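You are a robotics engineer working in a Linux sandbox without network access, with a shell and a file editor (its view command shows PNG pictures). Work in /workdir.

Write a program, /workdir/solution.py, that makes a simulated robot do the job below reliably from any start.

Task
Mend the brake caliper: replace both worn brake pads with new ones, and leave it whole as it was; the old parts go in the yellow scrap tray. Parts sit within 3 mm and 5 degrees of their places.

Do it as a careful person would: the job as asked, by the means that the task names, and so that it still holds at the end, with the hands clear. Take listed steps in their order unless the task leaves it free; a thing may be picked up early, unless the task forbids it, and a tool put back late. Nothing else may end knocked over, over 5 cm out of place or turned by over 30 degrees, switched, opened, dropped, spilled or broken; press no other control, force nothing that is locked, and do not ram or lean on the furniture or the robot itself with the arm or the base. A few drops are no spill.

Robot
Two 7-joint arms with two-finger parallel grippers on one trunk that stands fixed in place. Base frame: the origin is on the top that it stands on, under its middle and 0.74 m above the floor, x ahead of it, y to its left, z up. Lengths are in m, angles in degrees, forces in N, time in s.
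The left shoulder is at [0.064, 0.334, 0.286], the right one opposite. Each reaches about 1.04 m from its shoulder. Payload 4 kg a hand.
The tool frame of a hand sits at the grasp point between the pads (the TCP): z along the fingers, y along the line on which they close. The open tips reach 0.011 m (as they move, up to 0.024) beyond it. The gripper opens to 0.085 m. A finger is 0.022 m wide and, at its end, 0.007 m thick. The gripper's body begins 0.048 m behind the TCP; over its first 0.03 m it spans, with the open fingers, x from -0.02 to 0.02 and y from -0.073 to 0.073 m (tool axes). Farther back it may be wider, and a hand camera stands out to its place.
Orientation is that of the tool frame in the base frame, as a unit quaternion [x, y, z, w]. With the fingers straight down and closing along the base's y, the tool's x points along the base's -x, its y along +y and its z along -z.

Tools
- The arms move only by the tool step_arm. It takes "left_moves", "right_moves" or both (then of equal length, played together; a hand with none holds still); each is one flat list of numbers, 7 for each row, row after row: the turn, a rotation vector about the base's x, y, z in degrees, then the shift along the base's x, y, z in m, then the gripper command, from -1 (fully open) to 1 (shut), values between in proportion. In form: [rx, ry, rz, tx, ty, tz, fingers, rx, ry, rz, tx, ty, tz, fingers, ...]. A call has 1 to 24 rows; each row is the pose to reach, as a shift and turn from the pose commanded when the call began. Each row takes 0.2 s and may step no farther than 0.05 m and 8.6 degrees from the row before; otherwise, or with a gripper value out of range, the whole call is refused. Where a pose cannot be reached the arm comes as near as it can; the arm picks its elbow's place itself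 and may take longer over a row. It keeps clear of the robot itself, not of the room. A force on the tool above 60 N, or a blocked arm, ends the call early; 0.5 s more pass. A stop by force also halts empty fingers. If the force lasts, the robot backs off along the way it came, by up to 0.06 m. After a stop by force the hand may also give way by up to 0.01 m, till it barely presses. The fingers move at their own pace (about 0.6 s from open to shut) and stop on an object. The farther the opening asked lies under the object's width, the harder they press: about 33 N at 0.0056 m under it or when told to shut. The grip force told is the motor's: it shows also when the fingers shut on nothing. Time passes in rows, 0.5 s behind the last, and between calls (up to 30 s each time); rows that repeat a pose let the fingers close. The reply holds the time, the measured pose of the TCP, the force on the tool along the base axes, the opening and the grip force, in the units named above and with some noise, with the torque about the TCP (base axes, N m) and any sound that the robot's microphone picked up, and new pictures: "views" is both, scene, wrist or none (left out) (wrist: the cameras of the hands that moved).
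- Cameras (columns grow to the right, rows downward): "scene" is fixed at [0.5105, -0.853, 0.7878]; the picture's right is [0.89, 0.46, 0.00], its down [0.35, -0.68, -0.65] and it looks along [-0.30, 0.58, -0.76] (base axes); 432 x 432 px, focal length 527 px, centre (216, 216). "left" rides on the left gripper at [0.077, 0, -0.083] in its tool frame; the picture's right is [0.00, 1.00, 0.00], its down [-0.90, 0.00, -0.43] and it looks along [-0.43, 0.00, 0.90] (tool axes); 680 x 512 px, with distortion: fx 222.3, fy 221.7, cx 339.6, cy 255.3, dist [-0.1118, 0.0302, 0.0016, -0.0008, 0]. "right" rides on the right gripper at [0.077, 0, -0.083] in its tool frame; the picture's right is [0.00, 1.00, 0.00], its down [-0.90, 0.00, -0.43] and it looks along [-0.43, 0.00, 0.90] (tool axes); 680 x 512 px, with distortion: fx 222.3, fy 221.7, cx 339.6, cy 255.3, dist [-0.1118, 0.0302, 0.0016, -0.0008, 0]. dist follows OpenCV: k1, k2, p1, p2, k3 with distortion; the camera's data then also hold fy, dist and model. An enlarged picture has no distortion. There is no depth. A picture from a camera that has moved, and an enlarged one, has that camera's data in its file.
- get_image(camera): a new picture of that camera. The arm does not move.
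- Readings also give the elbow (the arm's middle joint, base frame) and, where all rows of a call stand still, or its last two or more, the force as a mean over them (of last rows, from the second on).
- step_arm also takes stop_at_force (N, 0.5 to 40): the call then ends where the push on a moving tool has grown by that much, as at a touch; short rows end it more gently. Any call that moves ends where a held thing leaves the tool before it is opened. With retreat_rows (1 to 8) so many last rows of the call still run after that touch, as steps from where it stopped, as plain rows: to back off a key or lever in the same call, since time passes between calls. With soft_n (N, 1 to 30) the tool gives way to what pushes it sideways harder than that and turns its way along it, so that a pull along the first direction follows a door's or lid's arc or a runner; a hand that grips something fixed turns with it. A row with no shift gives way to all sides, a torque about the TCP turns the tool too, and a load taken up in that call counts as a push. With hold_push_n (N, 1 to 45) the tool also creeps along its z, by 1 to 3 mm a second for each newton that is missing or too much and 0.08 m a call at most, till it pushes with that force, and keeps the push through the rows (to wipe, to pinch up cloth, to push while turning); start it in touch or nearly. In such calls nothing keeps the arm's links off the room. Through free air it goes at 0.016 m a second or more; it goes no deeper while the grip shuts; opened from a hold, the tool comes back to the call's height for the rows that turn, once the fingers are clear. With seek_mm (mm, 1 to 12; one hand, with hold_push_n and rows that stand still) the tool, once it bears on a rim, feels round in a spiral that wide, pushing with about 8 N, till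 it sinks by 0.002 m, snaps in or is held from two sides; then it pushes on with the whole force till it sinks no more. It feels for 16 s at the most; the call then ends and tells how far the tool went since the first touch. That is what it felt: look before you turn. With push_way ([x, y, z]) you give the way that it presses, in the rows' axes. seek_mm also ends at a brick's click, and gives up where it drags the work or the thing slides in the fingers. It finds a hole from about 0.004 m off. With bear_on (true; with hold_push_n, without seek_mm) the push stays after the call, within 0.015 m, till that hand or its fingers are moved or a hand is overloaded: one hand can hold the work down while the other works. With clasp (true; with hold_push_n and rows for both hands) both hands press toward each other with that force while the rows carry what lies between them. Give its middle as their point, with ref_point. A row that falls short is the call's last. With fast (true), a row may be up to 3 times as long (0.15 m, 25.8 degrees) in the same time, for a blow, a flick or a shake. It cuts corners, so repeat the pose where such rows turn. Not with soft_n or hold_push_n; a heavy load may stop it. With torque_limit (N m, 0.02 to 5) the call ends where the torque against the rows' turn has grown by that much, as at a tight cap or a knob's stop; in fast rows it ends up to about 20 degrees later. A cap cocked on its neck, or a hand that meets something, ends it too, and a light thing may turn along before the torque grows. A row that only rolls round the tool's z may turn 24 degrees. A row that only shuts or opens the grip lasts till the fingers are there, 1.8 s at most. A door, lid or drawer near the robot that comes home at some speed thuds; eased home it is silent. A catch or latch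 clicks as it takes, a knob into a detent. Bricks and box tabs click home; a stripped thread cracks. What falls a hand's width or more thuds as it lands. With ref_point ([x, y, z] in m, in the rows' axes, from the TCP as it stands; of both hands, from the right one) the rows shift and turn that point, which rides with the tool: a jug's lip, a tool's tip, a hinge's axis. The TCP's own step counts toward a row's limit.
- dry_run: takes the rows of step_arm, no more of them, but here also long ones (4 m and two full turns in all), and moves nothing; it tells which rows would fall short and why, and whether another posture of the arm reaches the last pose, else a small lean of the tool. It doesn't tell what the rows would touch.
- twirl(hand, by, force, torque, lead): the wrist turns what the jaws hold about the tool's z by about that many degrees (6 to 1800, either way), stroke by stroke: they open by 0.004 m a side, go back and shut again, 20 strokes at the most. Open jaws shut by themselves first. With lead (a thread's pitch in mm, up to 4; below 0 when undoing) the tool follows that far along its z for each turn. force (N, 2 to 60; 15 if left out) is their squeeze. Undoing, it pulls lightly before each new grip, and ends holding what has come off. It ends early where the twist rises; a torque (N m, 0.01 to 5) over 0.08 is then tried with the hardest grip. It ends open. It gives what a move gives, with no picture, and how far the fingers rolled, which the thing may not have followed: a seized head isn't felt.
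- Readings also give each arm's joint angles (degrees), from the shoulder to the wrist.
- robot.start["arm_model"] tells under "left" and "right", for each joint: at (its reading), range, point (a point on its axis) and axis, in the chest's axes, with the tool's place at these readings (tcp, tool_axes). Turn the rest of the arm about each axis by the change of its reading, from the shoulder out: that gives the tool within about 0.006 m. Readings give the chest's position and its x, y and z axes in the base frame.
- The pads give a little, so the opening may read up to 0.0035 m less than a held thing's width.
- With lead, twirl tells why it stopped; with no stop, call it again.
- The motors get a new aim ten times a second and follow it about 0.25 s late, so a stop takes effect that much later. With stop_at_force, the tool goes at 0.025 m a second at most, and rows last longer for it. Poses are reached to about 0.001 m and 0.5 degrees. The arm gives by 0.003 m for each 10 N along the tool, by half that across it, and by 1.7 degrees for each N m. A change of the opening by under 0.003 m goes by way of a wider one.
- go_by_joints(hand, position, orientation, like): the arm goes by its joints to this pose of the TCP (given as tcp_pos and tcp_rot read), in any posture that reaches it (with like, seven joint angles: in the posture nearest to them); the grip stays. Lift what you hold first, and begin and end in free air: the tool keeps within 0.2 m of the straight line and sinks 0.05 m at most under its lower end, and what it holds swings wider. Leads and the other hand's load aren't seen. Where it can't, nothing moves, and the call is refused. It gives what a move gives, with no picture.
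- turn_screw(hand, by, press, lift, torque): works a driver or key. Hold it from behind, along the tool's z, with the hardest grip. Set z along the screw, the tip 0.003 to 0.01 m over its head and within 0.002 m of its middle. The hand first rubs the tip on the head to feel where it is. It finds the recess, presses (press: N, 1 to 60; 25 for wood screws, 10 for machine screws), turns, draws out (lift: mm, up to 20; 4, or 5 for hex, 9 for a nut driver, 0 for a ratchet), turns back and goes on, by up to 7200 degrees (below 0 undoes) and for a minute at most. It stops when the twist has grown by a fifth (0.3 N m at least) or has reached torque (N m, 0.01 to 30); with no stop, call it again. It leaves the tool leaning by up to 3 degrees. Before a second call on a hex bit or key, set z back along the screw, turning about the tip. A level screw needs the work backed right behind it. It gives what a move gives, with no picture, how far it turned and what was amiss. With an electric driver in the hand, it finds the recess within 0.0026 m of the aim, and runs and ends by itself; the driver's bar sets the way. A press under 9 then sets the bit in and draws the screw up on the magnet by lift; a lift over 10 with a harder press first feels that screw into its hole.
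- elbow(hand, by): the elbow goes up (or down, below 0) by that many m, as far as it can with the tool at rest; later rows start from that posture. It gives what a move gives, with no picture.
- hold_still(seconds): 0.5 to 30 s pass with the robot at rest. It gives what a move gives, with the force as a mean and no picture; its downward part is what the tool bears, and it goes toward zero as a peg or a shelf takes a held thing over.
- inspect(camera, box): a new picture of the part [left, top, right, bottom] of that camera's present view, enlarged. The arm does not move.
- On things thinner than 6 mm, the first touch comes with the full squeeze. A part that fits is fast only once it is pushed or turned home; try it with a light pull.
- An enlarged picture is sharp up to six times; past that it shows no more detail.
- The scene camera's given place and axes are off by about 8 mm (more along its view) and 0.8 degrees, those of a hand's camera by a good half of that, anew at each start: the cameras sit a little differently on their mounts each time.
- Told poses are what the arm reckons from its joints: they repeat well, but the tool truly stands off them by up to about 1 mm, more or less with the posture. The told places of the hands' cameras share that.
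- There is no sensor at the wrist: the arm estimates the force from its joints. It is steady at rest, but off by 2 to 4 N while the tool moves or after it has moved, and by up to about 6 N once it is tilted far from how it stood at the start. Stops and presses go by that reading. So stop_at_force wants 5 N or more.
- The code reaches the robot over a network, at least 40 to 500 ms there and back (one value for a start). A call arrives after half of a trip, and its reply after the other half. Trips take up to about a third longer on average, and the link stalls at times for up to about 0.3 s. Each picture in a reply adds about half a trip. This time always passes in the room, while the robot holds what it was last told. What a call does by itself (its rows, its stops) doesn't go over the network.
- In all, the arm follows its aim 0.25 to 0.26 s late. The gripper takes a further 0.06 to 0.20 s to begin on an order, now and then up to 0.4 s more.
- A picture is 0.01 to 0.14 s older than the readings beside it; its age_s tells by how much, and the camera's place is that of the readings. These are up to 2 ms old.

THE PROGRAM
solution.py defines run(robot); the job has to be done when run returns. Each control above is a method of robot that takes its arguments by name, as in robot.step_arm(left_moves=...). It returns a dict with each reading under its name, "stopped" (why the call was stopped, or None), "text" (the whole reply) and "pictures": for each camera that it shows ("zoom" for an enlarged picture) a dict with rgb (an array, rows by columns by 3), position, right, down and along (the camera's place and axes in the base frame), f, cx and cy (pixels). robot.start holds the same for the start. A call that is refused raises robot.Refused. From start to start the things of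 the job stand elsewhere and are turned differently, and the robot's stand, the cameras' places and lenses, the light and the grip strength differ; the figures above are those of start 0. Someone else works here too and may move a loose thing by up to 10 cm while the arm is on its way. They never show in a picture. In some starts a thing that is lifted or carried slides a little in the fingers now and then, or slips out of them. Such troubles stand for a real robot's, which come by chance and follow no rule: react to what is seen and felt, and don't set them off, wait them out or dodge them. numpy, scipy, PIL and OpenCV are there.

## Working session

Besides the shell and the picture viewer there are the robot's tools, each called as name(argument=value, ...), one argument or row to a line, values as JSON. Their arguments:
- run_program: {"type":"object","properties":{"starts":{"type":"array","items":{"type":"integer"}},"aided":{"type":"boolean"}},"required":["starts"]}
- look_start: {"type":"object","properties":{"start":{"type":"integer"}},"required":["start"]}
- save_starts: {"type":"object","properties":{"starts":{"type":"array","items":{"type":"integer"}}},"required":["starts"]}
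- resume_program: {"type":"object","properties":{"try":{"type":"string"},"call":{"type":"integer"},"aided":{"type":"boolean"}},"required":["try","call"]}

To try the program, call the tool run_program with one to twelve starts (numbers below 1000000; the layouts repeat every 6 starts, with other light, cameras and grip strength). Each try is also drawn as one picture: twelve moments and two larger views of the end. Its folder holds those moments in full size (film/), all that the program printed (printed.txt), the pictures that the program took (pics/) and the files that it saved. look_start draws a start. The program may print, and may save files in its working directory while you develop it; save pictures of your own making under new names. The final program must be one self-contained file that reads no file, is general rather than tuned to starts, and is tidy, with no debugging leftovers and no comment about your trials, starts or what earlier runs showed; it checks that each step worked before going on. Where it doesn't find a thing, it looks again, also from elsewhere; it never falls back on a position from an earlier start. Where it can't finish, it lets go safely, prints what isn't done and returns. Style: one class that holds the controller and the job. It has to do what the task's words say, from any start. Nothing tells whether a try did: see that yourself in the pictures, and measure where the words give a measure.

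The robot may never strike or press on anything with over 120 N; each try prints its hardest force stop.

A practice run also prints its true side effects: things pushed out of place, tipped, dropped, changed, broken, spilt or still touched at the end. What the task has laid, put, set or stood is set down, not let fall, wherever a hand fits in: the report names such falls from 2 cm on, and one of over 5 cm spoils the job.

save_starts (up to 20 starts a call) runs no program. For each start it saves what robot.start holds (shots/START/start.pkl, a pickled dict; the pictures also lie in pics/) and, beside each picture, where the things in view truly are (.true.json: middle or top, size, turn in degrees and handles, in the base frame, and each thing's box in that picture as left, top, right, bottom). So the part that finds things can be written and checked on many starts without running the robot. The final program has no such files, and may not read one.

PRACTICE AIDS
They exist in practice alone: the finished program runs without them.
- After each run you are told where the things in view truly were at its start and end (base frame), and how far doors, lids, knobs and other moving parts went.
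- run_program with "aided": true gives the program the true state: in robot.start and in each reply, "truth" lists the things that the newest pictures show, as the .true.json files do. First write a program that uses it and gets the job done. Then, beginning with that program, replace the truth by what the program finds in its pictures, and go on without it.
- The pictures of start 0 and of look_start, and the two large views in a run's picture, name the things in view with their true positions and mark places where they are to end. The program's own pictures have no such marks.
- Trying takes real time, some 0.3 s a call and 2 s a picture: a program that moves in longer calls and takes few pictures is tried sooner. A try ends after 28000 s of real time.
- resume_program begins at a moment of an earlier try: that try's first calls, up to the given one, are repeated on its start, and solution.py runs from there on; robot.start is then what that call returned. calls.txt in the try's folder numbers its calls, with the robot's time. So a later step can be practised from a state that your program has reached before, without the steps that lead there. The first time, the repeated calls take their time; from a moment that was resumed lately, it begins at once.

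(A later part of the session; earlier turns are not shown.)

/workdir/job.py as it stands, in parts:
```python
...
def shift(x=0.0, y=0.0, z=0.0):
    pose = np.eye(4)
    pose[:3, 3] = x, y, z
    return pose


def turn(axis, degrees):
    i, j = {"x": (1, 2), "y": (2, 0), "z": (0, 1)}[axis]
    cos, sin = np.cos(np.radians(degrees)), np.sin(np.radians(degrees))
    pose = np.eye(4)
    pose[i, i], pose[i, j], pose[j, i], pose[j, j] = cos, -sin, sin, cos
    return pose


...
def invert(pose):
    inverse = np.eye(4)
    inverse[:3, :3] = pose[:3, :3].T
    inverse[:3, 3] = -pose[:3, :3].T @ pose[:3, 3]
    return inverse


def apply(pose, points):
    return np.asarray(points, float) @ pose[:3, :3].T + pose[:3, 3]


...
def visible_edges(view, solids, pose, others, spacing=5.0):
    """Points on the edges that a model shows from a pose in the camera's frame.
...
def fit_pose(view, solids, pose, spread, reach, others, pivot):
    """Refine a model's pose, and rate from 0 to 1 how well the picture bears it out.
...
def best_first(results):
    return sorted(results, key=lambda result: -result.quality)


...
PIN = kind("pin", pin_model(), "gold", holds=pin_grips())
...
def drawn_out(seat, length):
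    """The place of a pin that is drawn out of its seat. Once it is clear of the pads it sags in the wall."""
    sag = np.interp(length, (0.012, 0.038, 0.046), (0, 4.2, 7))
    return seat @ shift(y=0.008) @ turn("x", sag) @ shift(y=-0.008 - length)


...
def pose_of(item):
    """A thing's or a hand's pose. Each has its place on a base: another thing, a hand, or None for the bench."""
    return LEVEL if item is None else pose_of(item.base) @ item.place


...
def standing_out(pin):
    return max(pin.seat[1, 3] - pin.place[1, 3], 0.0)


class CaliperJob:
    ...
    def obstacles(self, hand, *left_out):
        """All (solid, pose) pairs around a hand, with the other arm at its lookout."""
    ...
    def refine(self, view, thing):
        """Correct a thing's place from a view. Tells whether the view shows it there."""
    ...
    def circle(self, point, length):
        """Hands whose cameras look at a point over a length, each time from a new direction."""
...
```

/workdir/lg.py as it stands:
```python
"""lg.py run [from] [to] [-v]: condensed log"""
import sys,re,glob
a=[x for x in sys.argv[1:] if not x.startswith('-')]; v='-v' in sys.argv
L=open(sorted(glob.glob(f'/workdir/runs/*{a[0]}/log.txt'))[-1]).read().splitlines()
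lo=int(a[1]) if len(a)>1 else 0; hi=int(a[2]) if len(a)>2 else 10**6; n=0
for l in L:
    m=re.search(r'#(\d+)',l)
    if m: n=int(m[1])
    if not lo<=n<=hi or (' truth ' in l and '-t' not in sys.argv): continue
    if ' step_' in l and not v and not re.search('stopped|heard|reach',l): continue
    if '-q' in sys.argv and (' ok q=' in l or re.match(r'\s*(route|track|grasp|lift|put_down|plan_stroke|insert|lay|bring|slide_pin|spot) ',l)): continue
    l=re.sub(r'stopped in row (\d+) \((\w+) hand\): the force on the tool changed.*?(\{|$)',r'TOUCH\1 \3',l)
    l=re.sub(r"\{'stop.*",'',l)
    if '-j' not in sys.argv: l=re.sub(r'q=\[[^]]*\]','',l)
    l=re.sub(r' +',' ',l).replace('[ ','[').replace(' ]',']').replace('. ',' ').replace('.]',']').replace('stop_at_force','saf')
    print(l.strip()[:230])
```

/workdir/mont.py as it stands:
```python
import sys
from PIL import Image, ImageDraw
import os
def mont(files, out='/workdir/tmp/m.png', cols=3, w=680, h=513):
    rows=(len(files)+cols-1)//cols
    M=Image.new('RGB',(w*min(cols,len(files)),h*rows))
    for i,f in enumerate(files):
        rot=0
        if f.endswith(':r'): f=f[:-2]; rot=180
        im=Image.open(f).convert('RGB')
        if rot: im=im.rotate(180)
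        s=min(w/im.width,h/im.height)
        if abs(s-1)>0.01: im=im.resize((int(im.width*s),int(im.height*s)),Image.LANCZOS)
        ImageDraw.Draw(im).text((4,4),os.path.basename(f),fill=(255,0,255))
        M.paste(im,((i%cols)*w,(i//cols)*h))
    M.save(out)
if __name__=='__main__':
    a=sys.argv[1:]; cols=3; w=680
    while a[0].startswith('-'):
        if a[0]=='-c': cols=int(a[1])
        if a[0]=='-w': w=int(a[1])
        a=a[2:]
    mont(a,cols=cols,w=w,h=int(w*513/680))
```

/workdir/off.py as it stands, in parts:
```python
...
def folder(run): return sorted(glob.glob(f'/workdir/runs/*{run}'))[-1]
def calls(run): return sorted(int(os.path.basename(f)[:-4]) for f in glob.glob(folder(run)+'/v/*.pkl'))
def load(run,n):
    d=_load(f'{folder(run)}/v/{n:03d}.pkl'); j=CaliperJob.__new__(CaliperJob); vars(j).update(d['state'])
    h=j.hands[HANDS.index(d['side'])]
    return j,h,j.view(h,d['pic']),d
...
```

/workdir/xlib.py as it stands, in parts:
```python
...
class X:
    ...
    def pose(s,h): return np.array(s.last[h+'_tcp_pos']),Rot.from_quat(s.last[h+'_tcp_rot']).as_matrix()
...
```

```bash
cd /workdir && cat devtail.py build.py hook_drop.py off.py; ls runs | tail -15
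```

```text
# ======================================================================= development harness
import pickle as _pk, time as _tm, os as _os, traceback as _tb, gzip as _gz
np.set_printoptions(precision=1, suppress=True, linewidth=250)
_CFG = __CFG__
_LOG = None; _DEPTH = [0]; _N = [0]; _TRUTH = {}
def _six(T): return np.r_[T[:3, 3] * 1000, Rotation.from_matrix(T[:3, :3]).as_rotvec(degrees=True)]
def _log(*a): print('  ' * _DEPTH[0], *a, file=_LOG, flush=True)
class _Proxy:
    def __init__(s, r): s._r = r; s.start = r.start; s.Refused = r.Refused
    def __getattr__(s, name):
        f = getattr(s._r, name)
        def call(**kw):
            try: r = f(**kw)
            except s.Refused as e: _log('REFUSED', name, e); raise
            _N[0] += 1
            if r.get('time_s', 0) > _CFG.get('limit', 900): _log('!! time limit'); raise SystemExit
            if 'truth' in r: _TRUTH['last'] = r['truth']
            if name in ('inspect', 'get_image'):
                if _CFG.get('truth') and 'truth' in r:
                    _log(f'#{_N[0]} truth', [(t['name'].split()[0], *np.round(np.array(t['centre'])*1000).astype(int).tolist(), t['yaw'], t['tilt']) for t in r['truth'] if 'centre' in t and any(k in t['name'] for k in _CFG['truth'])])
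                return r
            h = kw.get('hand') or ('left' if 'left_moves' in kw else 'right')
            if name == 'dry_run': _log(f'#{_N[0]} dry', r['text'][:200]); return r
            ex = {k: v for k, v in r.items() if not k.startswith(('left_', 'right_', 'chest')) and k not in ('text', 'pictures', 'truth', 'time_s', 'stopped') and 'joints allow' not in k and not k.startswith(('stopped in','stops so'))}
            o = {k: v for k, v in kw.items() if not k.endswith('_moves') and k != 'hand'}
            _log(f"#{_N[0]} {name[:5]}{len(kw.get(h + '_moves', [])) // 7} {h[0]} t={r['time_s']} p={np.array(r[h + '_tcp_pos']) * 1000} F={r[h + '_wrist_force']} gap={r[h + '_finger_gap'] * 1000:.1f} q={[round(a) for a in r[h + '_joint angles']]}".replace(', ', ' '),
                 *[f'{k}={v}' for k, v in o.items()], (r['stopped'] or '')[:90], ex or '')
            return r
        return call
def _name(x):
    if isinstance(x, Record): return x.kind.name if hasattr(x, 'kind') else getattr(x, 'side', '')
    return ''
def _wrap(n):
    f = getattr(CaliperJob, n)
    def g(self, *a, **k):
        if n == 'route' and _CFG.get('routing'): return f(self, *a, **k)
        _log(n, *[_name(x) for x in a]); _DEPTH[0] += 1; t = _tm.process_time()
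        if n == 'route': _CFG['routing'] = True
        try: r = f(self, *a, **k)
        except (InterruptedError, RuntimeError) as e:
            if not hasattr(e, 'told'): e.told = True; _log('!!', type(e).__name__, e)
            raise
        finally: _DEPTH[0] -= 1; _CFG['routing'] = False
        t = _tm.process_time() - t
        if n == 'route' and r: _log('->', r.hand.side, f'w={r.grip.width*1e3:.0f} cost={r.grip.cost:.1f}', 'held' if a[1] is None else f'z={((a[1] @ r.grip.pose)[:3, 2] * 100).round()}', 'to', _name(r.site.base) or 'bench', (r.option.place[:3, 3] * 1e3).round(), 'up', (r.option.place[2, :3] * 100).round(), 'z', ((pose_of(r.site.base) @ r.option.place @ r.grip.pose)[:3, 2] * 100).round(), f'cpu {t:.0f}')
        elif n == 'route': _log('-> NO ROUTE', f'cpu {t:.0f}')
        elif n == 'plan_stroke': _log('->', r[0].side, (r[1].pose[:3, 3] * 1e3).round(), 'z', (r[1].pose[:3, 2] * 100).round(), f'cost={r[1].cost:.1f}', r[2], f'cpu {t:.0f}')
        elif n == 'spot' and not r or n in ('insert', 'lay') and not r: _log('->', n, r, f'cpu {t:.0f}')
        return r
    setattr(CaliperJob, n, g)
def _overlay(view, items, fn):
    im = np.clip(view.rgb[..., ::-1] ** 0.8 * 255, 0, 255).astype(np.uint8).copy()
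    for solids, pose, others in items:
        pts, px, n, col = visible_edges(view, solids, invert(view.pose) @ pose, others)
        if len(pts) < 1: continue
        off, w = find_edges(view, px, n, col, 4, 1)
        for p, o, k in zip(px, off, w):
            cv2.circle(im, tuple((p * 16).round().astype(int).tolist()), 16, (0, 255, 0) if k > 0.03 and abs(o) < 1.5 else (255, 0, 255), -1, cv2.LINE_AA, 4)
    cv2.imwrite(fn, im)
def _install():
    for n in 'route plan_stroke grasp lift put_down locate spot insert lay slide_pin bring'.split(): _wrap(n)
    g = globals(); fits = []
    fp, cm, rf, sp = fit_pose, colour_match, CaliperJob.refine, CaliperJob.spot
    def fit(view, solids, pose, spread, reach, others, pivot):
        r = fp(view, solids, pose, spread, reach, others, pivot); fits.append(Record(pose=r.pose, quality=r.quality, solids=solids, others=others, view=view, cm=g['_CM'])); return r
    def col(*a): g['_CM'] = cm(*a); return g['_CM']
    def refine(self, view, thing, *a, **k):
        before = pose_of(thing); n = len(fits); r = rf(self, view, thing, *a, **k); b = best_first(fits[n:])[0]
        _log(f"#{_N[0]} refine {thing.kind.name} {'ok' if r else 'FAIL'} q={b.quality:.2f} cm={b.cm:.2f} q0={fits[n].quality:.2f} d={_six(invert(before) @ b.pose)} place={_six(thing.place)}")
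        _overlay(view, [(b.solids, b.pose, b.others)], f"o/{_N[0]:03d}_{thing.kind.name.split()[0]}.jpg"); del fits[n:]; return r
    def spot(self, hand, thing, *a, **k):
        fits.clear(); t = _tm.process_time(); r = sp(self, hand, thing, *a, **k)
        if fits:
            b = best_first(fits)[0]
            _log(f'#{_N[0]}', 'found' if r else 'best', thing.kind.name, f'q={b.quality:.2f}', (apply(b.pose, middle_of(thing.kind.solids)) * 1e3).round(), 'up', (b.pose[2, :3] * 100).round(), _name(thing.base), f'cpu {_tm.process_time() - t:.0f}', 'TRUE', _true(thing.kind.name.split()[0]))
            _overlay(b.view, [(b.solids, pose_of(thing) if r else b.pose, b.others)], f"o/{_N[0]:03d}_found_{thing.kind.name.split()[0]}.jpg")
        return r
    vw = CaliperJob.view
    def view(self, hand, picture):
        state = {k: v for k, v in vars(self).items() if k != 'robot'}
        _save(f'v/{_N[0]:03d}.pkl', dict(state=state, step=_CFG.get('step'), side=hand.side, pic=picture, truth=_TRUTH.get('last'))); return vw(self, hand, picture)
    g['fit_pose'], g['colour_match'], CaliperJob.refine, CaliperJob.spot, CaliperJob.view = fit, col, refine, spot, view
def _true(key, truth=None):
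    return ' '.join(f"({' '.join(str(round(x * 1e3)) for x in t['centre'])} y{t['yaw']:.0f} t{t['tilt']})" for t in truth or _TRUTH.get('last') or [] if 'centre' in t and key in t['name'] and 'leaflet' not in t['name'])
_KINDS = ['CALIPER', 'BOARD', 'TRAY', 'COVER', 'PIN', 'WORN_PAD', 'NEW_PAD']
def _save(fn, obj):
    ids = {id(globals()[k]): k for k in _KINDS}
    for h in obj['state']['hands']: ids[id(h.lens['rgb'])] = 'RGB'
    class P(_pk.Pickler):
        def persistent_id(s, o): return ids.get(id(o))
    with _gz.open(fn, 'wb', 1) as f: P(f).dump(obj)
def _load(fn):
    class U(_pk.Unpickler):
        def persistent_load(s, k): return np.zeros((512, 680, 3), np.uint8) if k == 'RGB' else globals()[k]
    return U(_gz.open(fn) if open(fn, 'rb').read(1) == b'\x1f' else open(fn, 'rb')).load()
def run(robot):
    global _LOG
    _LOG = open('log.txt', 'w')
    for d in 'ovc': _os.makedirs(d, exist_ok=True)
    _install(); proxy = _Proxy(robot); first = 0
    if 'resume' not in _CFG: job = CaliperJob(proxy)
    else:
        c = _load(_CFG['resume']); job = CaliperJob.__new__(CaliperJob); vars(job).update(c['state']); job.robot = proxy
        first, _N[0] = c.get('step', _CFG.get('first')), c.get('calls') or int(_CFG['resume'][-7:-4]); job.note(proxy.hold_still(seconds=0.5))
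    def staged(i, label, f):
        def g(*a):
            _save(f'c/{i}.pkl', dict(state={k: v for k, v in vars(job).items() if k != 'robot'}, step=i, calls=_N[0]))
            _log(f'=== STEP {i} after call {_N[0]}: {label}')
            if i == _CFG.get('until'): raise SystemExit
            _CFG['step'] = i; f(*a)
        return g
    steps = [(l, staged(i, l, f)) for i, (l, f) in enumerate(job.steps())][first:]
    CaliperJob.steps = lambda self: steps
    if _CFG.get('hook'): exec(open(_CFG['hook']).read(), globals()); hook(job)
    try: job.run()
    except SystemExit: pass
    except Exception: _log(_tb.format_exc()); print(_tb.format_exc()[-600:])
"""build.py [final] [key=value ...]: job.py from src/; solution.py = job.py (+ dev harness unless final)"""
import glob,sys,ast
text='\n\n\n'.join(open(f).read().strip('\n') for f in sorted(glob.glob('/workdir/src/*.py')))+'\n'
def val(v):
    try: return ast.literal_eval(v)
    except Exception: return v
cfg={a.split('=')[0]:val(a.split('=',1)[1]) for a in sys.argv[1:] if '=' in a}
dev=text+'\n\n'+open('/workdir/devtail.py').read().replace('__CFG__',repr(cfg))
open('/workdir/job.py','w').write(text); open('/workdir/devjob.py','w').write(dev)
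open('/workdir/solution.py','w').write(text if 'final' in sys.argv else dev)
def hook(job):
    """starts 100..999: every carried part is let fall once per step, at a random row of its carry"""
    import re
    m = re.search(r'start(\d+)', _os.getcwd()); _log('cwd', _os.getcwd())
    if not m or not 100 <= int(m[1]) < 1000: return
    _CFG['limit'] = 1500
    rng = np.random.default_rng(int(m[1])); plan = {}; proxy = job.robot; real = proxy.step_arm
    def step_arm(**kw):
        side = 'left' if 'left_moves' in kw else 'right'; hand = job.hands[HANDS.index(side)]; load = job.load_of(hand)
        rows = np.reshape(kw[side + '_moves'], (-1, 7))
        if load and _CFG['step'] in _CFG.get('dropsteps', (1, 3, 4, 6)):
            key = id(load), _CFG['step']
            n = plan.setdefault(key, int(rng.integers(10, 30)))
            if 0 <= n < len(rows):
                plan[key] = -1
                rows = np.concatenate([rows, rows[-1:], rows[-1:]])[:n + 2]; rows = np.concatenate([rows, rows[-1:], rows[-1:]])
                rows[n:, 6] = 1 - 2 * min(load.grip.width + 0.005, 0.085) / 0.085
                _log('** DROP', load.kind.name, 'from', centre_of(load) * 1e3 + rows[n, 3:6] * 1e3)
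                real(**{side + '_moves': rows[:24].ravel().tolist()})
                return real(**{side + '_moves': [0, 0, 0, 0, 0, 0, 1]})
            if n >= 0: plan[key] = n - len(rows)
        return real(**kw)
    proxy.step_arm = step_arm
"""offline access to saved views: j,hand,view,d = load('010_start9',132)"""
import sys,glob,time,os; sys.path.insert(0,'/workdir')
import devjob
from devjob import *
from devjob import _load,_six as six,_overlay as overlay
from mont import mont
def folder(run): return sorted(glob.glob(f'/workdir/runs/*{run}'))[-1]
def calls(run): return sorted(int(os.path.basename(f)[:-4]) for f in glob.glob(folder(run)+'/v/*.pkl'))
def load(run,n):
    d=_load(f'{folder(run)}/v/{n:03d}.pkl'); j=CaliperJob.__new__(CaliperJob); vars(j).update(d['state'])
    h=j.hands[HANDS.index(d['side'])]
    return j,h,j.view(h,d['pic']),d
def show(items,cols=3,w=600):
    F=[]
    for run,n in items:
        F.append(f'/workdir/tmp/{run}_{n}.png'); cv2.imwrite(F[-1],load(run,n)[3]['pic']['rgb'][...,::-1])
    mont(F,cols=cols,w=w,h=int(w*.754))
def crop(run,n,name,pick=0,size=150,scale=2,pose=None,refine=True):
    """overlay of a thing after refit, cropped; returns file name"""
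    j,h,v,d=load(run,n); j.active=h
    t=[t for t in j.things if t.kind.name==name][pick]
    if refine:
        if t.base and hasattr(t.base,'kind'): j.refine(v,t.base)
        ok=j.refine(v,t)
    P=pose_of(t) if pose is None else pose
    im=cv2.resize(np.clip(v.rgb[...,::-1]*255,0,255).astype(np.uint8),None,fx=scale,fy=scale,interpolation=cv2.INTER_CUBIC)
    pts,px,nn,col=visible_edges(v,t.kind.solids,invert(v.pose)@P,j.obstacles(h,t))
    off,w=find_edges(v,px,nn,col,4,1)
    for p,o,k in zip(px,off,w): cv2.circle(im,tuple((((p+.5)*scale-.5)*16).round().astype(int).tolist()),24,(0,255,0) if k>0.03 and abs(o)<1.5 else (255,0,255),-1,cv2.LINE_AA,4)
    c=((px.min(0)+px.max(0))/2*scale).astype(int); s=int(max(np.ptp(px,axis=0).max()/2+25,40)*scale)
    im=cv2.copyMakeBorder(im,s,s,s,s,0)[c[1]:c[1]+2*s,c[0]:c[0]+2*s]
    f=f'/workdir/tmp/{run}_{n}.png'; cv2.imwrite(f,im); print(run,n,six(t.place)); return f
def ck(run,step):
    d=_load(f'{folder(run)}/c/{step}.pkl'); j=CaliperJob.__new__(CaliperJob); vars(j).update(d['state']); return j
018_start14
018_start15
018_start16
018_start17
019_start13
020_start18
020_start19
020_start20
020_start21
020_start22
020_start23
020_start25
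020_start26
020_start29
020_start31
```

```bash
cd /workdir && python3 lg.py 020_start19 165 260 2>/dev/null | cut -c1-230 | head -130
```

```text
#166 step_22 l t=309.7 p=[194 264.2 133] F=[0.4 -1.0 3.7] gap=21.8 saf=8 TOUCH22
#169 refine caliper ok q=0.80 cm=0.84 q0=0.80 d=[-0.2 0.4 0.3 0.2 0.1 -0] place=[199.5 263.9 -0.2 0.3 -0.1 -97.8]
#169 refine new pad ok q=0.79 cm=0.88 q0=0.79 d=[-0 -0.1 -0.9 0.3 -0.1 -0] place=[0 -9.1 59.1 0.1 0.4 180]
=== STEP 5 after call 169: push the pins home
slide_pin pin
plan_stroke pin
-> left [0 10 13] z [-0 -71 -71] cost=1.2 0.031808138303267196 cpu 3
grasp left pin
#174 refine caliper ok q=0.86 cm=0.94 q0=0.86 d=[0.3 0.7 0.6 -0.1 -0.1 -0.2] place=[200.2 263.4 0.5 0.1 -0.1 -98]
#174 refine pin ok q=0.83 cm=0.76 q0=0.83 d=[-0 -0.8 0 -0 0 -0] place=[-20.7 -69.8 94.1 4.7 -0 0.4]
#176 refine caliper ok q=0.89 cm=0.96 q0=0.89 d=[0 -0.2 0.1 -0.1 0.1 -0.2] place=[200 263.4 0.6 0.1 0 -98.3]
#176 refine pin FAIL q=0.59 cm=0.57 q0=0.00 d=[-0.6 16 1.5 -2.8 -0 -0.9] place=[-20.7 -69.8 94.1 4.7 -0 0.4]
#183 refine caliper ok q=0.90 cm=0.99 q0=0.90 d=[-0 0.1 -0.1 -0 -0 0.1] place=[200.1 263.4 0.4 0.1 0 -98.2]
#183 refine pin ok q=0.74 cm=0.73 q0=0.39 d=[-0.1 -4.4 -2.8 3.7 -0.1 -0.6] place=[-21.4 -66.2 95 3.8 0 -0.6]
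!! InterruptedError a pin does not slide as far as it should
slide_pin pin
plan_stroke pin
-> left [4 3 15] z [-22 -50 -84] cost=1.7 0.021712863828218174 cpu 3
grasp left pin
#189 refine caliper ok q=0.94 cm=0.98 q0=0.94 d=[-0.3 0.8 0.1 -0 -0.1 -0.1] place=[201 263.7 0.6 -0 -0 -98.3]
#189 refine pin ok q=0.74 cm=0.82 q0=0.67 d=[-0.2 6.3 0.6 -0.9 -0 0] place=[-21.9 -66.2 95 3.9 0 -0.9]
#191 refine caliper ok q=0.99 cm=0.99 q0=0.99 d=[-0.6 0.8 -0.9 0 0 0.8] place=[201.9 264.1 -0.3 0 -0 -97.5]
#191 refine pin ok q=0.74 cm=0.79 q0=0.68 d=[-0.6 6.3 0.7 -1 -0 -0.6] place=[-22.8 -66.2 95 3.9 0.1 -2]
#198 refine caliper ok q=0.82 cm=0.92 q0=0.82 d=[0.3 -0.3 2.1 -0.1 0 -0.5] place=[201.6 263.9 1.7 -0 0.1 -98]
#198 refine pin ok q=0.64 cm=0.80 q0=0.62 d=[0.9 4.6 -0.1 1.1 -0 0.8] place=[-20.6 -52.6 97.1 1.7 -0 0.9]
slide_pin pin
plan_stroke pin
-> left [5 -13 18] z [-23 -42 -88] cost=2.7 0.0 cpu 2
grasp left pin
#203 refine caliper ok q=0.86 cm=0.97 q0=0.86 d=[0.2 0 -1.3 0.1 -0 0.1] place=[201.5 263.7 0.4 0 -0 -97.9]
#203 refine pin ok q=0.88 cm=0.90 q0=0.86 d=[-0.8 2.3 0.4 -0.7 0 -1] place=[-21.5 -52.6 97.1 1.7 0 -0.4]
#205 refine caliper ok q=0.70 cm=0.97 q0=0.70 d=[-0.4 0.5 -0.6 0 -0 0.9] place=[202.1 264.1 -0.3 0 -0 -97]
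#205 refine pin ok q=0.77 cm=0.90 q0=0.77 d=[-0.3 2.1 -0 0 0 -0.7] place=[-21.8 -52.6 97.1 1.7 0 -1.1]
#209 step_19 l t=392.7 p=[158.1 286.4 115.2] F=[-1.5 -1.1 2.9] gap=11.3 saf=8 TOUCH16
#212 refine caliper ok q=0.84 cm=0.95 q0=0.84 d=[0.7 -0.9 0.5 -0 0 -0.7] place=[201.1 263.5 0.3 0 0.1 -97.7]
#212 refine pin ok q=0.87 cm=0.80 q0=0.87 d=[-0.2 2.6 0.1 0.3 0.3 -0.7] place=[-21.2 -33.4 98 -0 -0 -0.9]
!! InterruptedError a pin does not slide as far as it should
slide_pin pin
plan_stroke pin
-> left [0 -12 16] z [-0 -50 -87] cost=1.0 0.0 cpu 0
grasp left pin
#218 refine caliper ok q=0.80 cm=0.86 q0=0.80 d=[0.3 -0.9 0.2 0.2 0 -0.1] place=[200.1 263.4 0.5 0.2 -0.1 -97.9]
#218 refine pin FAIL q=0.65 cm=0.66 q0=0.17 d=[0 4.4 -0 0 0 -0.7] place=[-21.2 -33.4 98 -0 -0 -0.9]
#220 refine caliper ok q=0.76 cm=0.86 q0=0.76 d=[-0.1 0.1 0.1 -0 -0 -0] place=[200.2 263.5 0.6 0.1 -0 -97.9]
#220 refine pin FAIL q=0.53 cm=0.61 q0=0.00 d=[0.1 4.3 -0 0 0 -0.5] place=[-21.2 -33.4 98 -0 -0 -0.9]
#224 step_6 l t=421.3 p=[157.8 290.6 114.4] F=[-0.7 0.4 1.7] gap=11.3 saf=8 TOUCH5
#227 refine caliper ok q=0.75 cm=0.85 q0=0.75 d=[-0.1 -0.1 -0 0 -0 0.1] place=[200 263.6 0.6 0.1 -0.1 -97.8]
#227 refine pin FAIL q=0.55 cm=0.68 q0=0.18 d=[0.5 4.2 -0.4 0.2 -0.1 -0.3] place=[-21.3 -33.3 98.4 -0.1 0.1 0.1]
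!! InterruptedError a pin does not slide as far as it should
locate pin
#230 hold_0 r t=431.2 p=[359.8 -250.4 470.2] F=[1.3 -1.3 0.5] gap=84.6 seconds=0.5
#231 refine pin ok q=0.88 cm=0.90 q0=0.65 d=[0.7 4.1 -0.4 0.1 -0.1 0.9] place=[-20.5 -33.3 98 -0 -0 1]
slide_pin pin
plan_stroke pin
-> left [0 -12 16] z [-0 -50 -87] cost=1.0 0.0 cpu 0
grasp left pin
#235 refine caliper ok q=0.73 cm=0.80 q0=0.73 d=[0.3 0.1 0 0 -0 -0] place=[200.1 263.3 0.6 0.1 -0.1 -97.8]
#235 refine pin FAIL q=0.58 cm=0.68 q0=0.17 d=[-0.2 4.2 -0 0 -0 -1.2] place=[-20.5 -33.3 98 -0 -0 1]
#237 refine caliper ok q=0.78 cm=0.89 q0=0.78 d=[0 -0 -0 -0.1 0 -0.1] place=[200 263.2 0.5 0.1 -0.1 -97.9]
#237 refine pin FAIL q=0.34 cm=0.60 q0=0.00 d=[-0.5 3.5 -0 0 -0 -3] place=[-20.5 -33.3 98 -0 -0 1]
#241 step_6 l t=451.6 p=[157.8 291 113.8] F=[0.5 -1.3 3.3] gap=11.3 saf=8 TOUCH5
#244 refine caliper ok q=0.73 cm=0.83 q0=0.73 d=[-0.3 -0 -0.2 0 0.1 0.1] place=[200 263.5 0.3 0.1 -0 -97.7]
#244 refine pin FAIL q=0.65 cm=0.64 q0=0.17 d=[0.1 4.5 -0 -0.1 0 -1.8] place=[-21.4 -33.4 98 0.1 -0 -0.1]
!! InterruptedError a pin does not slide as far as it should
locate pin
#247 hold_0 r t=461.6 p=[359.8 -250.5 470.2] F=[-0.2 -0.7 0.3] gap=84.6 seconds=0.5
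#248 refine pin ok q=0.86 cm=0.91 q0=0.57 d=[-0.2 4.2 -0 -0.1 0 0.3] place=[-21.5 -33.4 98 -0 0 0.3]
slide_pin pin
plan_stroke pin
-> left [4 -15 16] z [-24 -34 -91] cost=2.1 0.0 cpu 1
grasp left pin
#251 refine caliper ok q=0.79 cm=0.75 q0=0.79 d=[-0.2 -0.3 -0.4 0.1 -0.1 0.1] place=[199.8 263.7 -0.1 0.2 -0.2 -97.6]
#251 refine pin FAIL q=0.85 cm=0.81 q0=0.28 d=[0.2 4.1 -0 0 0 -2] place=[-21.5 -33.4 98 -0 0 0.3]
#253 refine caliper ok q=0.71 cm=0.68 q0=0.71 d=[-0.1 0 0.2 -0.1 0 -0] place=[199.9 263.8 0.1 0.2 -0.1 -97.7]
#253 refine pin FAIL q=0.70 cm=0.75 q0=0.29 d=[0 4.1 -0 0 0 -2.1] place=[-21.5 -33.4 98 -0 0 0.3]
#257 step_6 l t=480.0 p=[154.2 286.1 114.1] F=[-0.8 -0.2 3.5] gap=11.3 saf=8 TOUCH4
#260 refine caliper ok q=0.74 cm=0.72 q0=0.74 d=[0.1 0 -0.3 0 -0 0.3] place=[199.9 263.7 -0.2 0.2 -0.2 -97.4]
#260 refine pin ok q=0.88 cm=0.78 q0=0.88 d=[-0.2 3.4 0.3 0.2 0.1 -1.4] place=[-20.9 -33.1 97.9 0.1 0 -1.5]
!! InterruptedError a pin does not slide as far as it should
slide_pin pin
plan_stroke pin
-> left [4 -15 16] z [-24 -34 -91] cost=2.1 0.0 cpu 1
grasp left pin
```

```bash
cd /workdir && cat > tmp/x.py <<'E'
from off import *
run='020_start19'
for n in calls(run):
    if not 20<n<75 and not 165<n<215: continue
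    j,h,v,d=load(run,n)
    tr=d['truth']
    cal=[t for t in tr if 'caliper' in t['name'] and 'centre' in t]
    pins=[t for t in tr if 'pin' in t['name'] and 'centre' in t]
    if not cal: print(n,'nocal'); continue
    c=cal[0]; C=shift(c['centre'][0],c['centre'][1],0)@turn('z',c['yaw'])
    print(n,h.side,c['yaw'],[ (np.round(apply(invert(C),t['centre'])*1e3,1).tolist(),t['tilt']) for t in pins],[round(standing_out(p)*1e3,1) for p in j.pins])
E
python3 - < tmp/x.py; python3 lg.py 020_start19 169 213 -v 2>/dev/null | grep -v refine | cut -c1-200
```

```text
21 left -98.0 [([-20.7, -11.0, 98.0], 90), ([20.8, -11.2, 98.0], 90)] [np.float64(0.0), np.float64(0.0)]
22 left -98.0 [([-20.7, -11.0, 98.0], 90), ([20.8, -11.2, 98.0], 90)] [np.float64(0.0), np.float64(0.0)]
23 left -98.0 [([-20.7, -11.0, 98.0], 90), ([20.8, -11.2, 98.0], 90)] [np.float64(0.0), np.float64(0.0)]
24 left -98.0 [([-20.7, -11.0, 98.0], 90), ([20.8, -11.2, 98.0], 90)] [np.float64(0.0), np.float64(0.0)]
25 right -98.0 [([-20.7, -11.0, 98.0], 90), ([20.8, -11.2, 98.0], 90)] [np.float64(0.0), np.float64(0.0)]
28 left -98.0 [([-20.7, -11.0, 98.0], 90), ([20.8, -11.2, 98.0], 90)] [np.float64(0.0), np.float64(0.0)]
30 left -98.0 [([-20.7, -11.0, 98.0], 90), ([20.8, -11.2, 98.0], 90)] [np.float64(0.0), np.float64(0.0)]
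34 left -98.0 [([-20.7, -11.0, 98.0], 90), ([20.8, -11.2, 98.0], 90)] [np.float64(0.0), np.float64(0.0)]
37 left -98.0 [([-20.7, -11.0, 98.0], 90), ([20.8, -11.2, 98.0], 90)] [np.float64(0.0), np.float64(0.0)]
45 left -98.0 [([-20.7, -11.0, 98.0], 90), ([20.8, -11.2, 98.0], 90)] [np.float64(0.0), np.float64(0.0)]
49 left -98.0 [([-20.7, -11.0, 98.0], 90), ([20.8, -11.2, 98.0], 90)] [np.float64(0.0), np.float64(0.0)]
51 left -98.0 [([-20.7, -11.0, 98.0], 90), ([20.8, -11.2, 98.0], 90)] [0.0, np.float64(0.0)]
58 left -98.0 [([-20.3, -35.2, 97.0], 93), ([20.8, -11.2, 98.0], 90)] [np.float64(23.9), np.float64(0.0)]
62 left -98.0 [([-20.3, -35.2, 97.0], 93), ([20.8, -11.2, 98.0], 90)] [np.float64(23.9), np.float64(0.0)]
64 left -98.0 [([-20.3, -35.2, 97.0], 93), ([20.8, -11.2, 98.0], 90)] [np.float64(23.9), np.float64(0.0)]
71 left -98.0 [([-20.1, -51.3, 96.0], 95), ([20.8, -11.2, 98.0], 90)] [np.float64(39.8), np.float64(0.0)]
169 left -98.0 [([-20.1, -51.3, 96.0], 95), ([22.2, -50.4, 96.0], 95)] [np.float64(39.8), np.float64(39.4)]
174 left -98.0 [([-20.1, -51.3, 96.0], 95), ([22.2, -50.4, 96.0], 95)] [np.float64(39.8), np.float64(39.4)]
176 left -98.0 [([-20.1, -51.3, 96.0], 95), ([22.2, -50.4, 96.0], 95)] [np.float64(39.8), np.float64(39.4)]
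183 left -98.0 [([-21.0, -44.4, 97.0], 93), ([22.2, -50.4, 96.0], 95)] [np.float64(31.8), np.float64(39.4)]
189 left -98.0 [([-21.0, -44.4, 97.0], 93), ([22.2, -50.4, 96.0], 95)] [np.float64(36.2), np.float64(39.4)]
191 left -98.0 [([-21.0, -44.4, 97.0], 93), ([22.2, -50.4, 96.0], 95)] [np.float64(36.2), np.float64(39.4)]
198 left -98.0 [([-21.0, -30.2, 98.0], 93), ([22.2, -50.4, 96.0], 95)] [np.float64(22.6), np.float64(39.4)]
203 left -98.0 [([-21.0, -30.2, 98.0], 93), ([22.2, -50.4, 96.0], 95)] [np.float64(22.6), np.float64(39.4)]
205 left -98.0 [([-21.0, -30.2, 98.0], 93), ([22.2, -50.4, 96.0], 95)] [np.float64(22.6), np.float64(39.4)]
212 left -98.0 [([-20.7, -11.0, 98.0], 90), ([22.2, -50.4, 96.0], 95)] [np.float64(3.4), np.float64(39.4)]
=== STEP 5 after call 169: push the pins home
slide_pin pin
plan_stroke pin
-> left [0 10 13] z [-0 -71 -71] cost=1.2 0.031808138303267196 cpu 3
grasp left pin
#170 step_2 l t=317.7 p=[201.9 263.6 207.5] F=[0.1 -0.7 1.0] gap=20.3
#171 step_4 l t=319.1 p=[163.5 289.6 173.1] F=[0.8 -1.4 2.7] gap=20.3
#172 step_8 l t=321.5 p=[163.8 289.7 133.7] F=[-0.6 -1.4 3.5] gap=20.3 saf=15
#173 step_1 l t=322.3 p=[164 289.6 133.9] F=[-0.7 -1.1 3.0] gap=20.3
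#175 step_5 l t=326.2 p=[154.8 290.3 123.7] F=[0.5 0.3 2.4] gap=20.3 saf=10
#177 step_6 l t=330.1 p=[142.7 293 108.1] F=[0.8 -1.3 2.7] gap=20.3 saf=10
#178 step_1 l t=331.2 p=[142.6 293 108.1] F=[0.5 -1.0 2.5] gap=11.3
#179 step_2 l t=332.2 p=[143.8 292.7 111.3] F=[-0.2 0.2 1.1] gap=11.3 saf=15
#180 step_6 l t=334.1 p=[151.6 292.2 111.1] F=[-1.8 -1.3 2.4] gap=11.3 saf=8
#181 step_1 l t=335.2 p=[151.6 292.3 111.1] F=[-1.6 -0.4 1.9] gap=20.3
#182 step_5 l t=336.9 p=[176.4 288.4 135.6] F=[-0.2 -0.4 1.9] gap=20.3
!! InterruptedError a pin does not slide as far as it should
slide_pin pin
plan_stroke pin
-> left [4 3 15] z [-22 -50 -84] cost=1.7 0.021712863828218174 cpu 3
grasp left pin
#184 step_2 l t=343.2 p=[176.1 288 175.6] F=[0.3 -0.5 2.1] gap=20.3
#185 step_22 l t=348.3 p=[154.7 281 180.8] F=[0.0 0.2 2.1] gap=20.3
#186 step_2 l t=349.3 p=[152.8 278.4 181.2] F=[0.2 -0.2 2.2] gap=20.3
#187 step_9 l t=351.8 p=[152.5 279.6 141.5] F=[0.5 -0.3 3.7] gap=20.3 saf=15
#188 step_1 l t=352.7 p=[152.6 279.7 141.6] F=[0.5 -0.5 3.3] gap=20.3
#190 step_6 l t=356.8 p=[148.1 285 127.7] F=[0.5 0.1 3.0] gap=20.3 saf=10
#192 step_6 l t=361.0 p=[140 290.9 109.8] F=[-0.3 -0.7 3.1] gap=20.3 saf=10
#193 step_1 l t=362.1 p=[140.2 290.9 109.9] F=[-0.4 -0.4 3.0] gap=11.7
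#194 step_2 l t=363.1 p=[142.2 288.9 112.2] F=[0.2 0.4 3.5] gap=11.7 saf=15
#195 step_9 l t=365.6 p=[154.7 287.7 112.4] F=[-1.5 1.3 2.9] gap=11.7 saf=8
#196 step_1 l t=366.7 p=[154.7 287.7 112.3] F=[-1.3 1.1 2.8] gap=19.9
#197 step_5 l t=368.4 p=[171.1 277.6 141.8] F=[-0.2 0.9 1.6] gap=19.9
slide_pin pin
plan_stroke pin
-> left [5 -13 18] z [-23 -42 -88] cost=2.7 0.0 cpu 2
grasp left pin
#199 step_2 l t=374.0 p=[171.2 278.1 181.4] F=[0.0 -1.0 1.4] gap=19.9
#200 step_1 l t=374.8 p=[152 277.8 187.1] F=[0.5 -0.5 2.8] gap=19.9
#201 step_9 l t=377.3 p=[151.3 278.7 147.1] F=[0.3 -0.2 3.3] gap=19.9 saf=15
#202 step_1 l t=378.2 p=[151.4 279 147.3] F=[0.0 -0.5 2.6] gap=19.9
#204 step_6 l t=382.4 p=[146.2 283.2 132.1] F=[0.0 -0.8 3.3] gap=19.9 saf=10
#206 step_6 l t=386.7 p=[138.5 289.7 113.9] F=[1.0 -0.1 2.8] gap=19.9 saf=10
#207 step_1 l t=388.0 p=[138.5 289.7 113.9] F=[1.0 0.0 2.5] gap=11.3
#208 step_1 l t=388.9 p=[138.6 288.3 114.7] F=[0.5 -0.7 2.2] gap=11.3 saf=15
#209 step_19 l t=392.7 p=[158.1 286.4 115.2] F=[-1.5 -1.1 2.9] gap=11.3 saf=8 TOUCH16
#210 step_1 l t=393.8 p=[157.8 286.6 114.1] F=[-0.9 -0.2 3.0] gap=19.9
#211 step_5 l t=395.4 p=[171.1 276.4 145.6] F=[-0.5 0.0 1.4] gap=19.9
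!! InterruptedError a pin does not slide as far as it should
slide_pin pin
plan_stroke pin
-> left [0 -12 16] z [-0 -50 -87] cost=1.0 0.0 cpu 0
grasp left pin
#213 step_2 l t=399.1 p=[171.4 276.6 185.6] F=[0.1 -0.5 2.5] gap=19.9
```

```bash
cd /workdir && cat > tmp/x.py <<'E'
from off import *
import re,pickle
from multiprocessing import Pool
def one(run):
    out=[]
    log=open(folder(run)+'/log.txt').read()
    ns=sorted({int(m) for m in re.findall(r'#(\d+) refine pin',log)})[:18]
    # also views of the caliper in other steps
    more=sorted({int(m) for m in re.findall(r'#(\d+) refine caliper',log)}-set(ns))[::2][:10]
    for n in ns+more:
        try: j,h,v,d=load(run,n)
        except FileNotFoundError: continue
        j.active=h; tr=d['truth']
        cal=[t for t in tr if 'caliper' in t['name'] and 'centre' in t]
        pins=[t for t in tr if 'pin' in t['name'] and 'centre' in t]
        if not cal or len(pins)<2 or not j.refine(v,j.caliper): continue
        c=cal[0]; C=shift(c['centre'][0],c['centre'][1],0)@turn('z',c['yaw'])
        P=sorted([apply(invert(C),t['centre'])*1e3 for t in pins],key=lambda p:p[0])
        for pin,p in zip(j.pins,P):
            true=-11.1-p[1]
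            base=pose_of(j.caliper); others=j.obstacles(h,pin)
            pivot,spread=shift(y=0.008+standing_out(pin)),(0.0003,0.001,0.0001,0.2,0,3)
            fits=[fit_pose(v,PIN.solids,base@drawn_out(pin.seat,l),spread,0.004,others,pivot) for l in np.arange(0,0.05,0.006)]
            b=best_first(fits)[0]; L=(pin.seat[1,3]-(invert(base)@b.pose)[1,3])*1e3
            eye=apply(invert(base@drawn_out(pin.seat,true/1e3)),v.pose[:3,3]); 
            out.append((run,n,true,L-true,b.quality,eye[1]/np.linalg.norm(eye),np.linalg.norm(eye)))
    return out
runs=[os.path.basename(f) for f in sorted(glob.glob('runs/020_*'))]
with Pool(2) as p: R=sum(p.map(one,runs),[])
pickle.dump(R,open('tmp/pinstat.pkl','wb'))
print(len(R))
E
time python3 - < tmp/x.py
```

```text
440
real	8m53.431s
user	17m0.962s
sys	0m0.517s
```

```bash
cd /workdir && cat > tmp/x.py <<'E'
import pickle,numpy as np
R=pickle.load(open('tmp/pinstat.pkl','rb'))
A=np.array([r[2:] for r in R])
for lo,hi in ((-1,-.6),(-.6,-.4),(-.4,-.2),(-.2,0),(0,.2),(.2,.35),(.35,.5),(.5,.65),(.65,.8),(.8,1)):
    for ql,qh in ((.5,.65),(.65,1.1)):
        m=(A[:,3]>=lo)&(A[:,3]<hi)&(A[:,2]>ql)&(A[:,2]<=qh)
        tot=((A[:,3]>=lo)&(A[:,3]<hi)).sum()
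        if m.any(): print(f'cos {lo:5.2f}..{hi:5.2f} q>{ql} n={m.sum():3d}/{tot} err pct',np.percentile(A[m,1],[0,5,25,50,75,95,100]).round(1))
for r in R:
    if abs(r[3])>2 and r[4]>.5 and abs(r[5])<.65: print(r[0],r[1],np.round(r[2:],2))
E
python3 - < tmp/x.py
```

```text
cos -1.00..-0.60 q>0.5 n=  5/49 err pct [0.4 0.5 1.1 1.2 1.4 1.5 1.5]
cos -1.00..-0.60 q>0.65 n= 29/49 err pct [-1.5 -1.3  0.1  0.4  0.7  1.1  1.1]
cos -0.60..-0.40 q>0.5 n=  4/31 err pct [0.4 0.5 0.6 0.8 1.1 1.2 1.3]
cos -0.60..-0.40 q>0.65 n= 27/31 err pct [-1.2 -0.9 -0.3  0.3  0.7  1.1  1.3]
cos -0.40..-0.20 q>0.5 n=  3/24 err pct [0.3 0.4 0.5 0.6 1.1 1.4 1.5]
cos -0.40..-0.20 q>0.65 n= 21/24 err pct [0.  0.  0.4 0.8 1.1 1.8 1.8]
cos -0.20.. 0.00 q>0.5 n=  1/28 err pct [1.2 1.2 1.2 1.2 1.2 1.2 1.2]
cos -0.20.. 0.00 q>0.65 n= 19/28 err pct [-3.4 -3.3  1.   1.2  1.6  2.4  2.5]
cos  0.00.. 0.20 q>0.5 n=  4/45 err pct [-1.1 -0.2  3.3  5.1  8.5 16.  17.9]
cos  0.00.. 0.20 q>0.65 n= 23/45 err pct [-3.5 -0.7 -0.1  0.   0.9  2.7  7.8]
cos  0.20.. 0.35 q>0.5 n=  1/27 err pct [6.4 6.4 6.4 6.4 6.4 6.4 6.4]
cos  0.20.. 0.35 q>0.65 n= 16/27 err pct [-0.6 -0.6 -0.2 -0.2 -0.1  0.4  0.4]
cos  0.35.. 0.50 q>0.5 n=  4/26 err pct [-0.5  0.4  3.7  5.8  9.1 15.4 16.9]
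cos  0.35.. 0.50 q>0.65 n= 17/26 err pct [-0.6 -0.4 -0.3  0.   0.4  2.1  8. ]
cos  0.50.. 0.65 q>0.5 n=  2/19 err pct [6.  6.  6.  6.1 6.2 6.2 6.2]
cos  0.50.. 0.65 q>0.65 n= 11/19 err pct [-0.7 -0.6  0.2  0.3  1.   1.5  1.7]
cos  0.65.. 0.80 q>0.5 n=  7/50 err pct [-1.  -0.9 -0.8 -0.8 17.6 17.9 18. ]
cos  0.65.. 0.80 q>0.65 n= 23/50 err pct [-1.  -0.8 -0.6 -0.5  1.2  2.2  2.6]
cos  0.80.. 1.00 q>0.5 n=  8/141 err pct [-16.2 -11.8  -0.8   8.2  11.   29.3  35.7]
cos  0.80.. 1.00 q>0.65 n= 95/141 err pct [-4.6 -2.5 -0.4  2.   3.1  7.6  8.5]
020_start19 189 [ 3.326e+01 -3.320e+00  7.400e-01 -2.000e-02  1.600e-01]
020_start19 189 [ 3.93e+01 -3.47e+00  8.20e-01  3.00e-02  1.60e-01]
020_start19 191 [33.26 -3.36  0.74 -0.08  0.15]
020_start19 191 [ 3.93e+01  2.44e+00  8.10e-01 -1.00e-02  1.40e-01]
020_start19 203 [ 3.93e+01  2.41e+00  8.50e-01 -1.00e-02  1.60e-01]
020_start19 205 [39.3   2.45  0.79 -0.06  0.15]
020_start20 172 [39.48  8.02  0.93  0.38  0.24]
020_start20 17 [0.08 6.47 0.57 0.44 0.51]
020_start21 130 [39.78  7.8   0.8   0.05  0.17]
020_start21 130 [39.02  2.69  0.84  0.04  0.17]
020_start21 209 [0.16 6.43 0.53 0.23 0.13]
020_start23 17 [0.02 5.97 0.52 0.5  0.53]
020_start23 219 [ 0.12 17.87  0.52  0.16  0.18]
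020_start23 226 [-0.12  4.82  0.53  0.15  0.19]
020_start26 17 [0.16 5.11 0.61 0.44 0.53]
020_start26 17 [ 0.08 16.94  0.5   0.45  0.52]
020_start29 17 [0.12 6.21 0.51 0.5  0.53]
020_start29 157 [3.934e+01 2.420e+00 8.400e-01 3.000e-02 2.100e-01]
020_start31 30 [-0.12  5.37  0.56  0.16  0.18]
```

```bash
cd /workdir && cat > tmp/x.py <<'E'
from off import *
def truepins(j,d):
    tr=d['truth']; c=[t for t in tr if 'caliper' in t['name'] and 'centre' in t][0]
    C=shift(c['centre'][0],c['centre'][1],0)@turn('z',c['yaw'])
    P=sorted([apply(invert(C),t['centre'])*1e3 for t in tr if 'pin' in t['name'] and 'centre' in t],key=lambda p:p[0])
    return [-11.1-p[1] for p in P]
F=[]
for run,n in (('020_start19',189),('020_start19',203),('020_start20',172),('020_start21',130),('020_start29',157),('020_start23',226)):
    j,h,v,d=load(run,n); j.active=h; j.refine(v,j.caliper); base=pose_of(j.caliper)
    S=3; im=cv2.resize(np.clip(v.rgb[...,::-1]*255,0,255).astype(np.uint8),None,fx=S,fy=S,interpolation=cv2.INTER_CUBIC); allp=[]
    for pin,L in zip(j.pins,truepins(j,d)):
        pts,px,nn,col=visible_edges(v,PIN.solids,invert(v.pose)@base@drawn_out(pin.seat,L/1e3),j.obstacles(h,pin))
        for p in px: cv2.circle(im,tuple((((p+.5)*S-.5)*16).round().astype(int).tolist()),24,(255,0,255),-1,cv2.LINE_AA,4)
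        allp.append(px)
    px=np.concatenate(allp); c=((px.min(0)+px.max(0))/2*S).astype(int); s=int((np.ptp(px,axis=0).max()/2+25)*S)
    im=cv2.copyMakeBorder(im,s,s,s,s,0)[c[1]:c[1]+2*s,c[0]:c[0]+2*s]
    F.append(f'tmp/{run}_{n}.png'); cv2.imwrite(F[-1],im)
mont(F,cols=3,w=520,h=520)
E
python3 - < tmp/x.py
```

```text
(no output)
```

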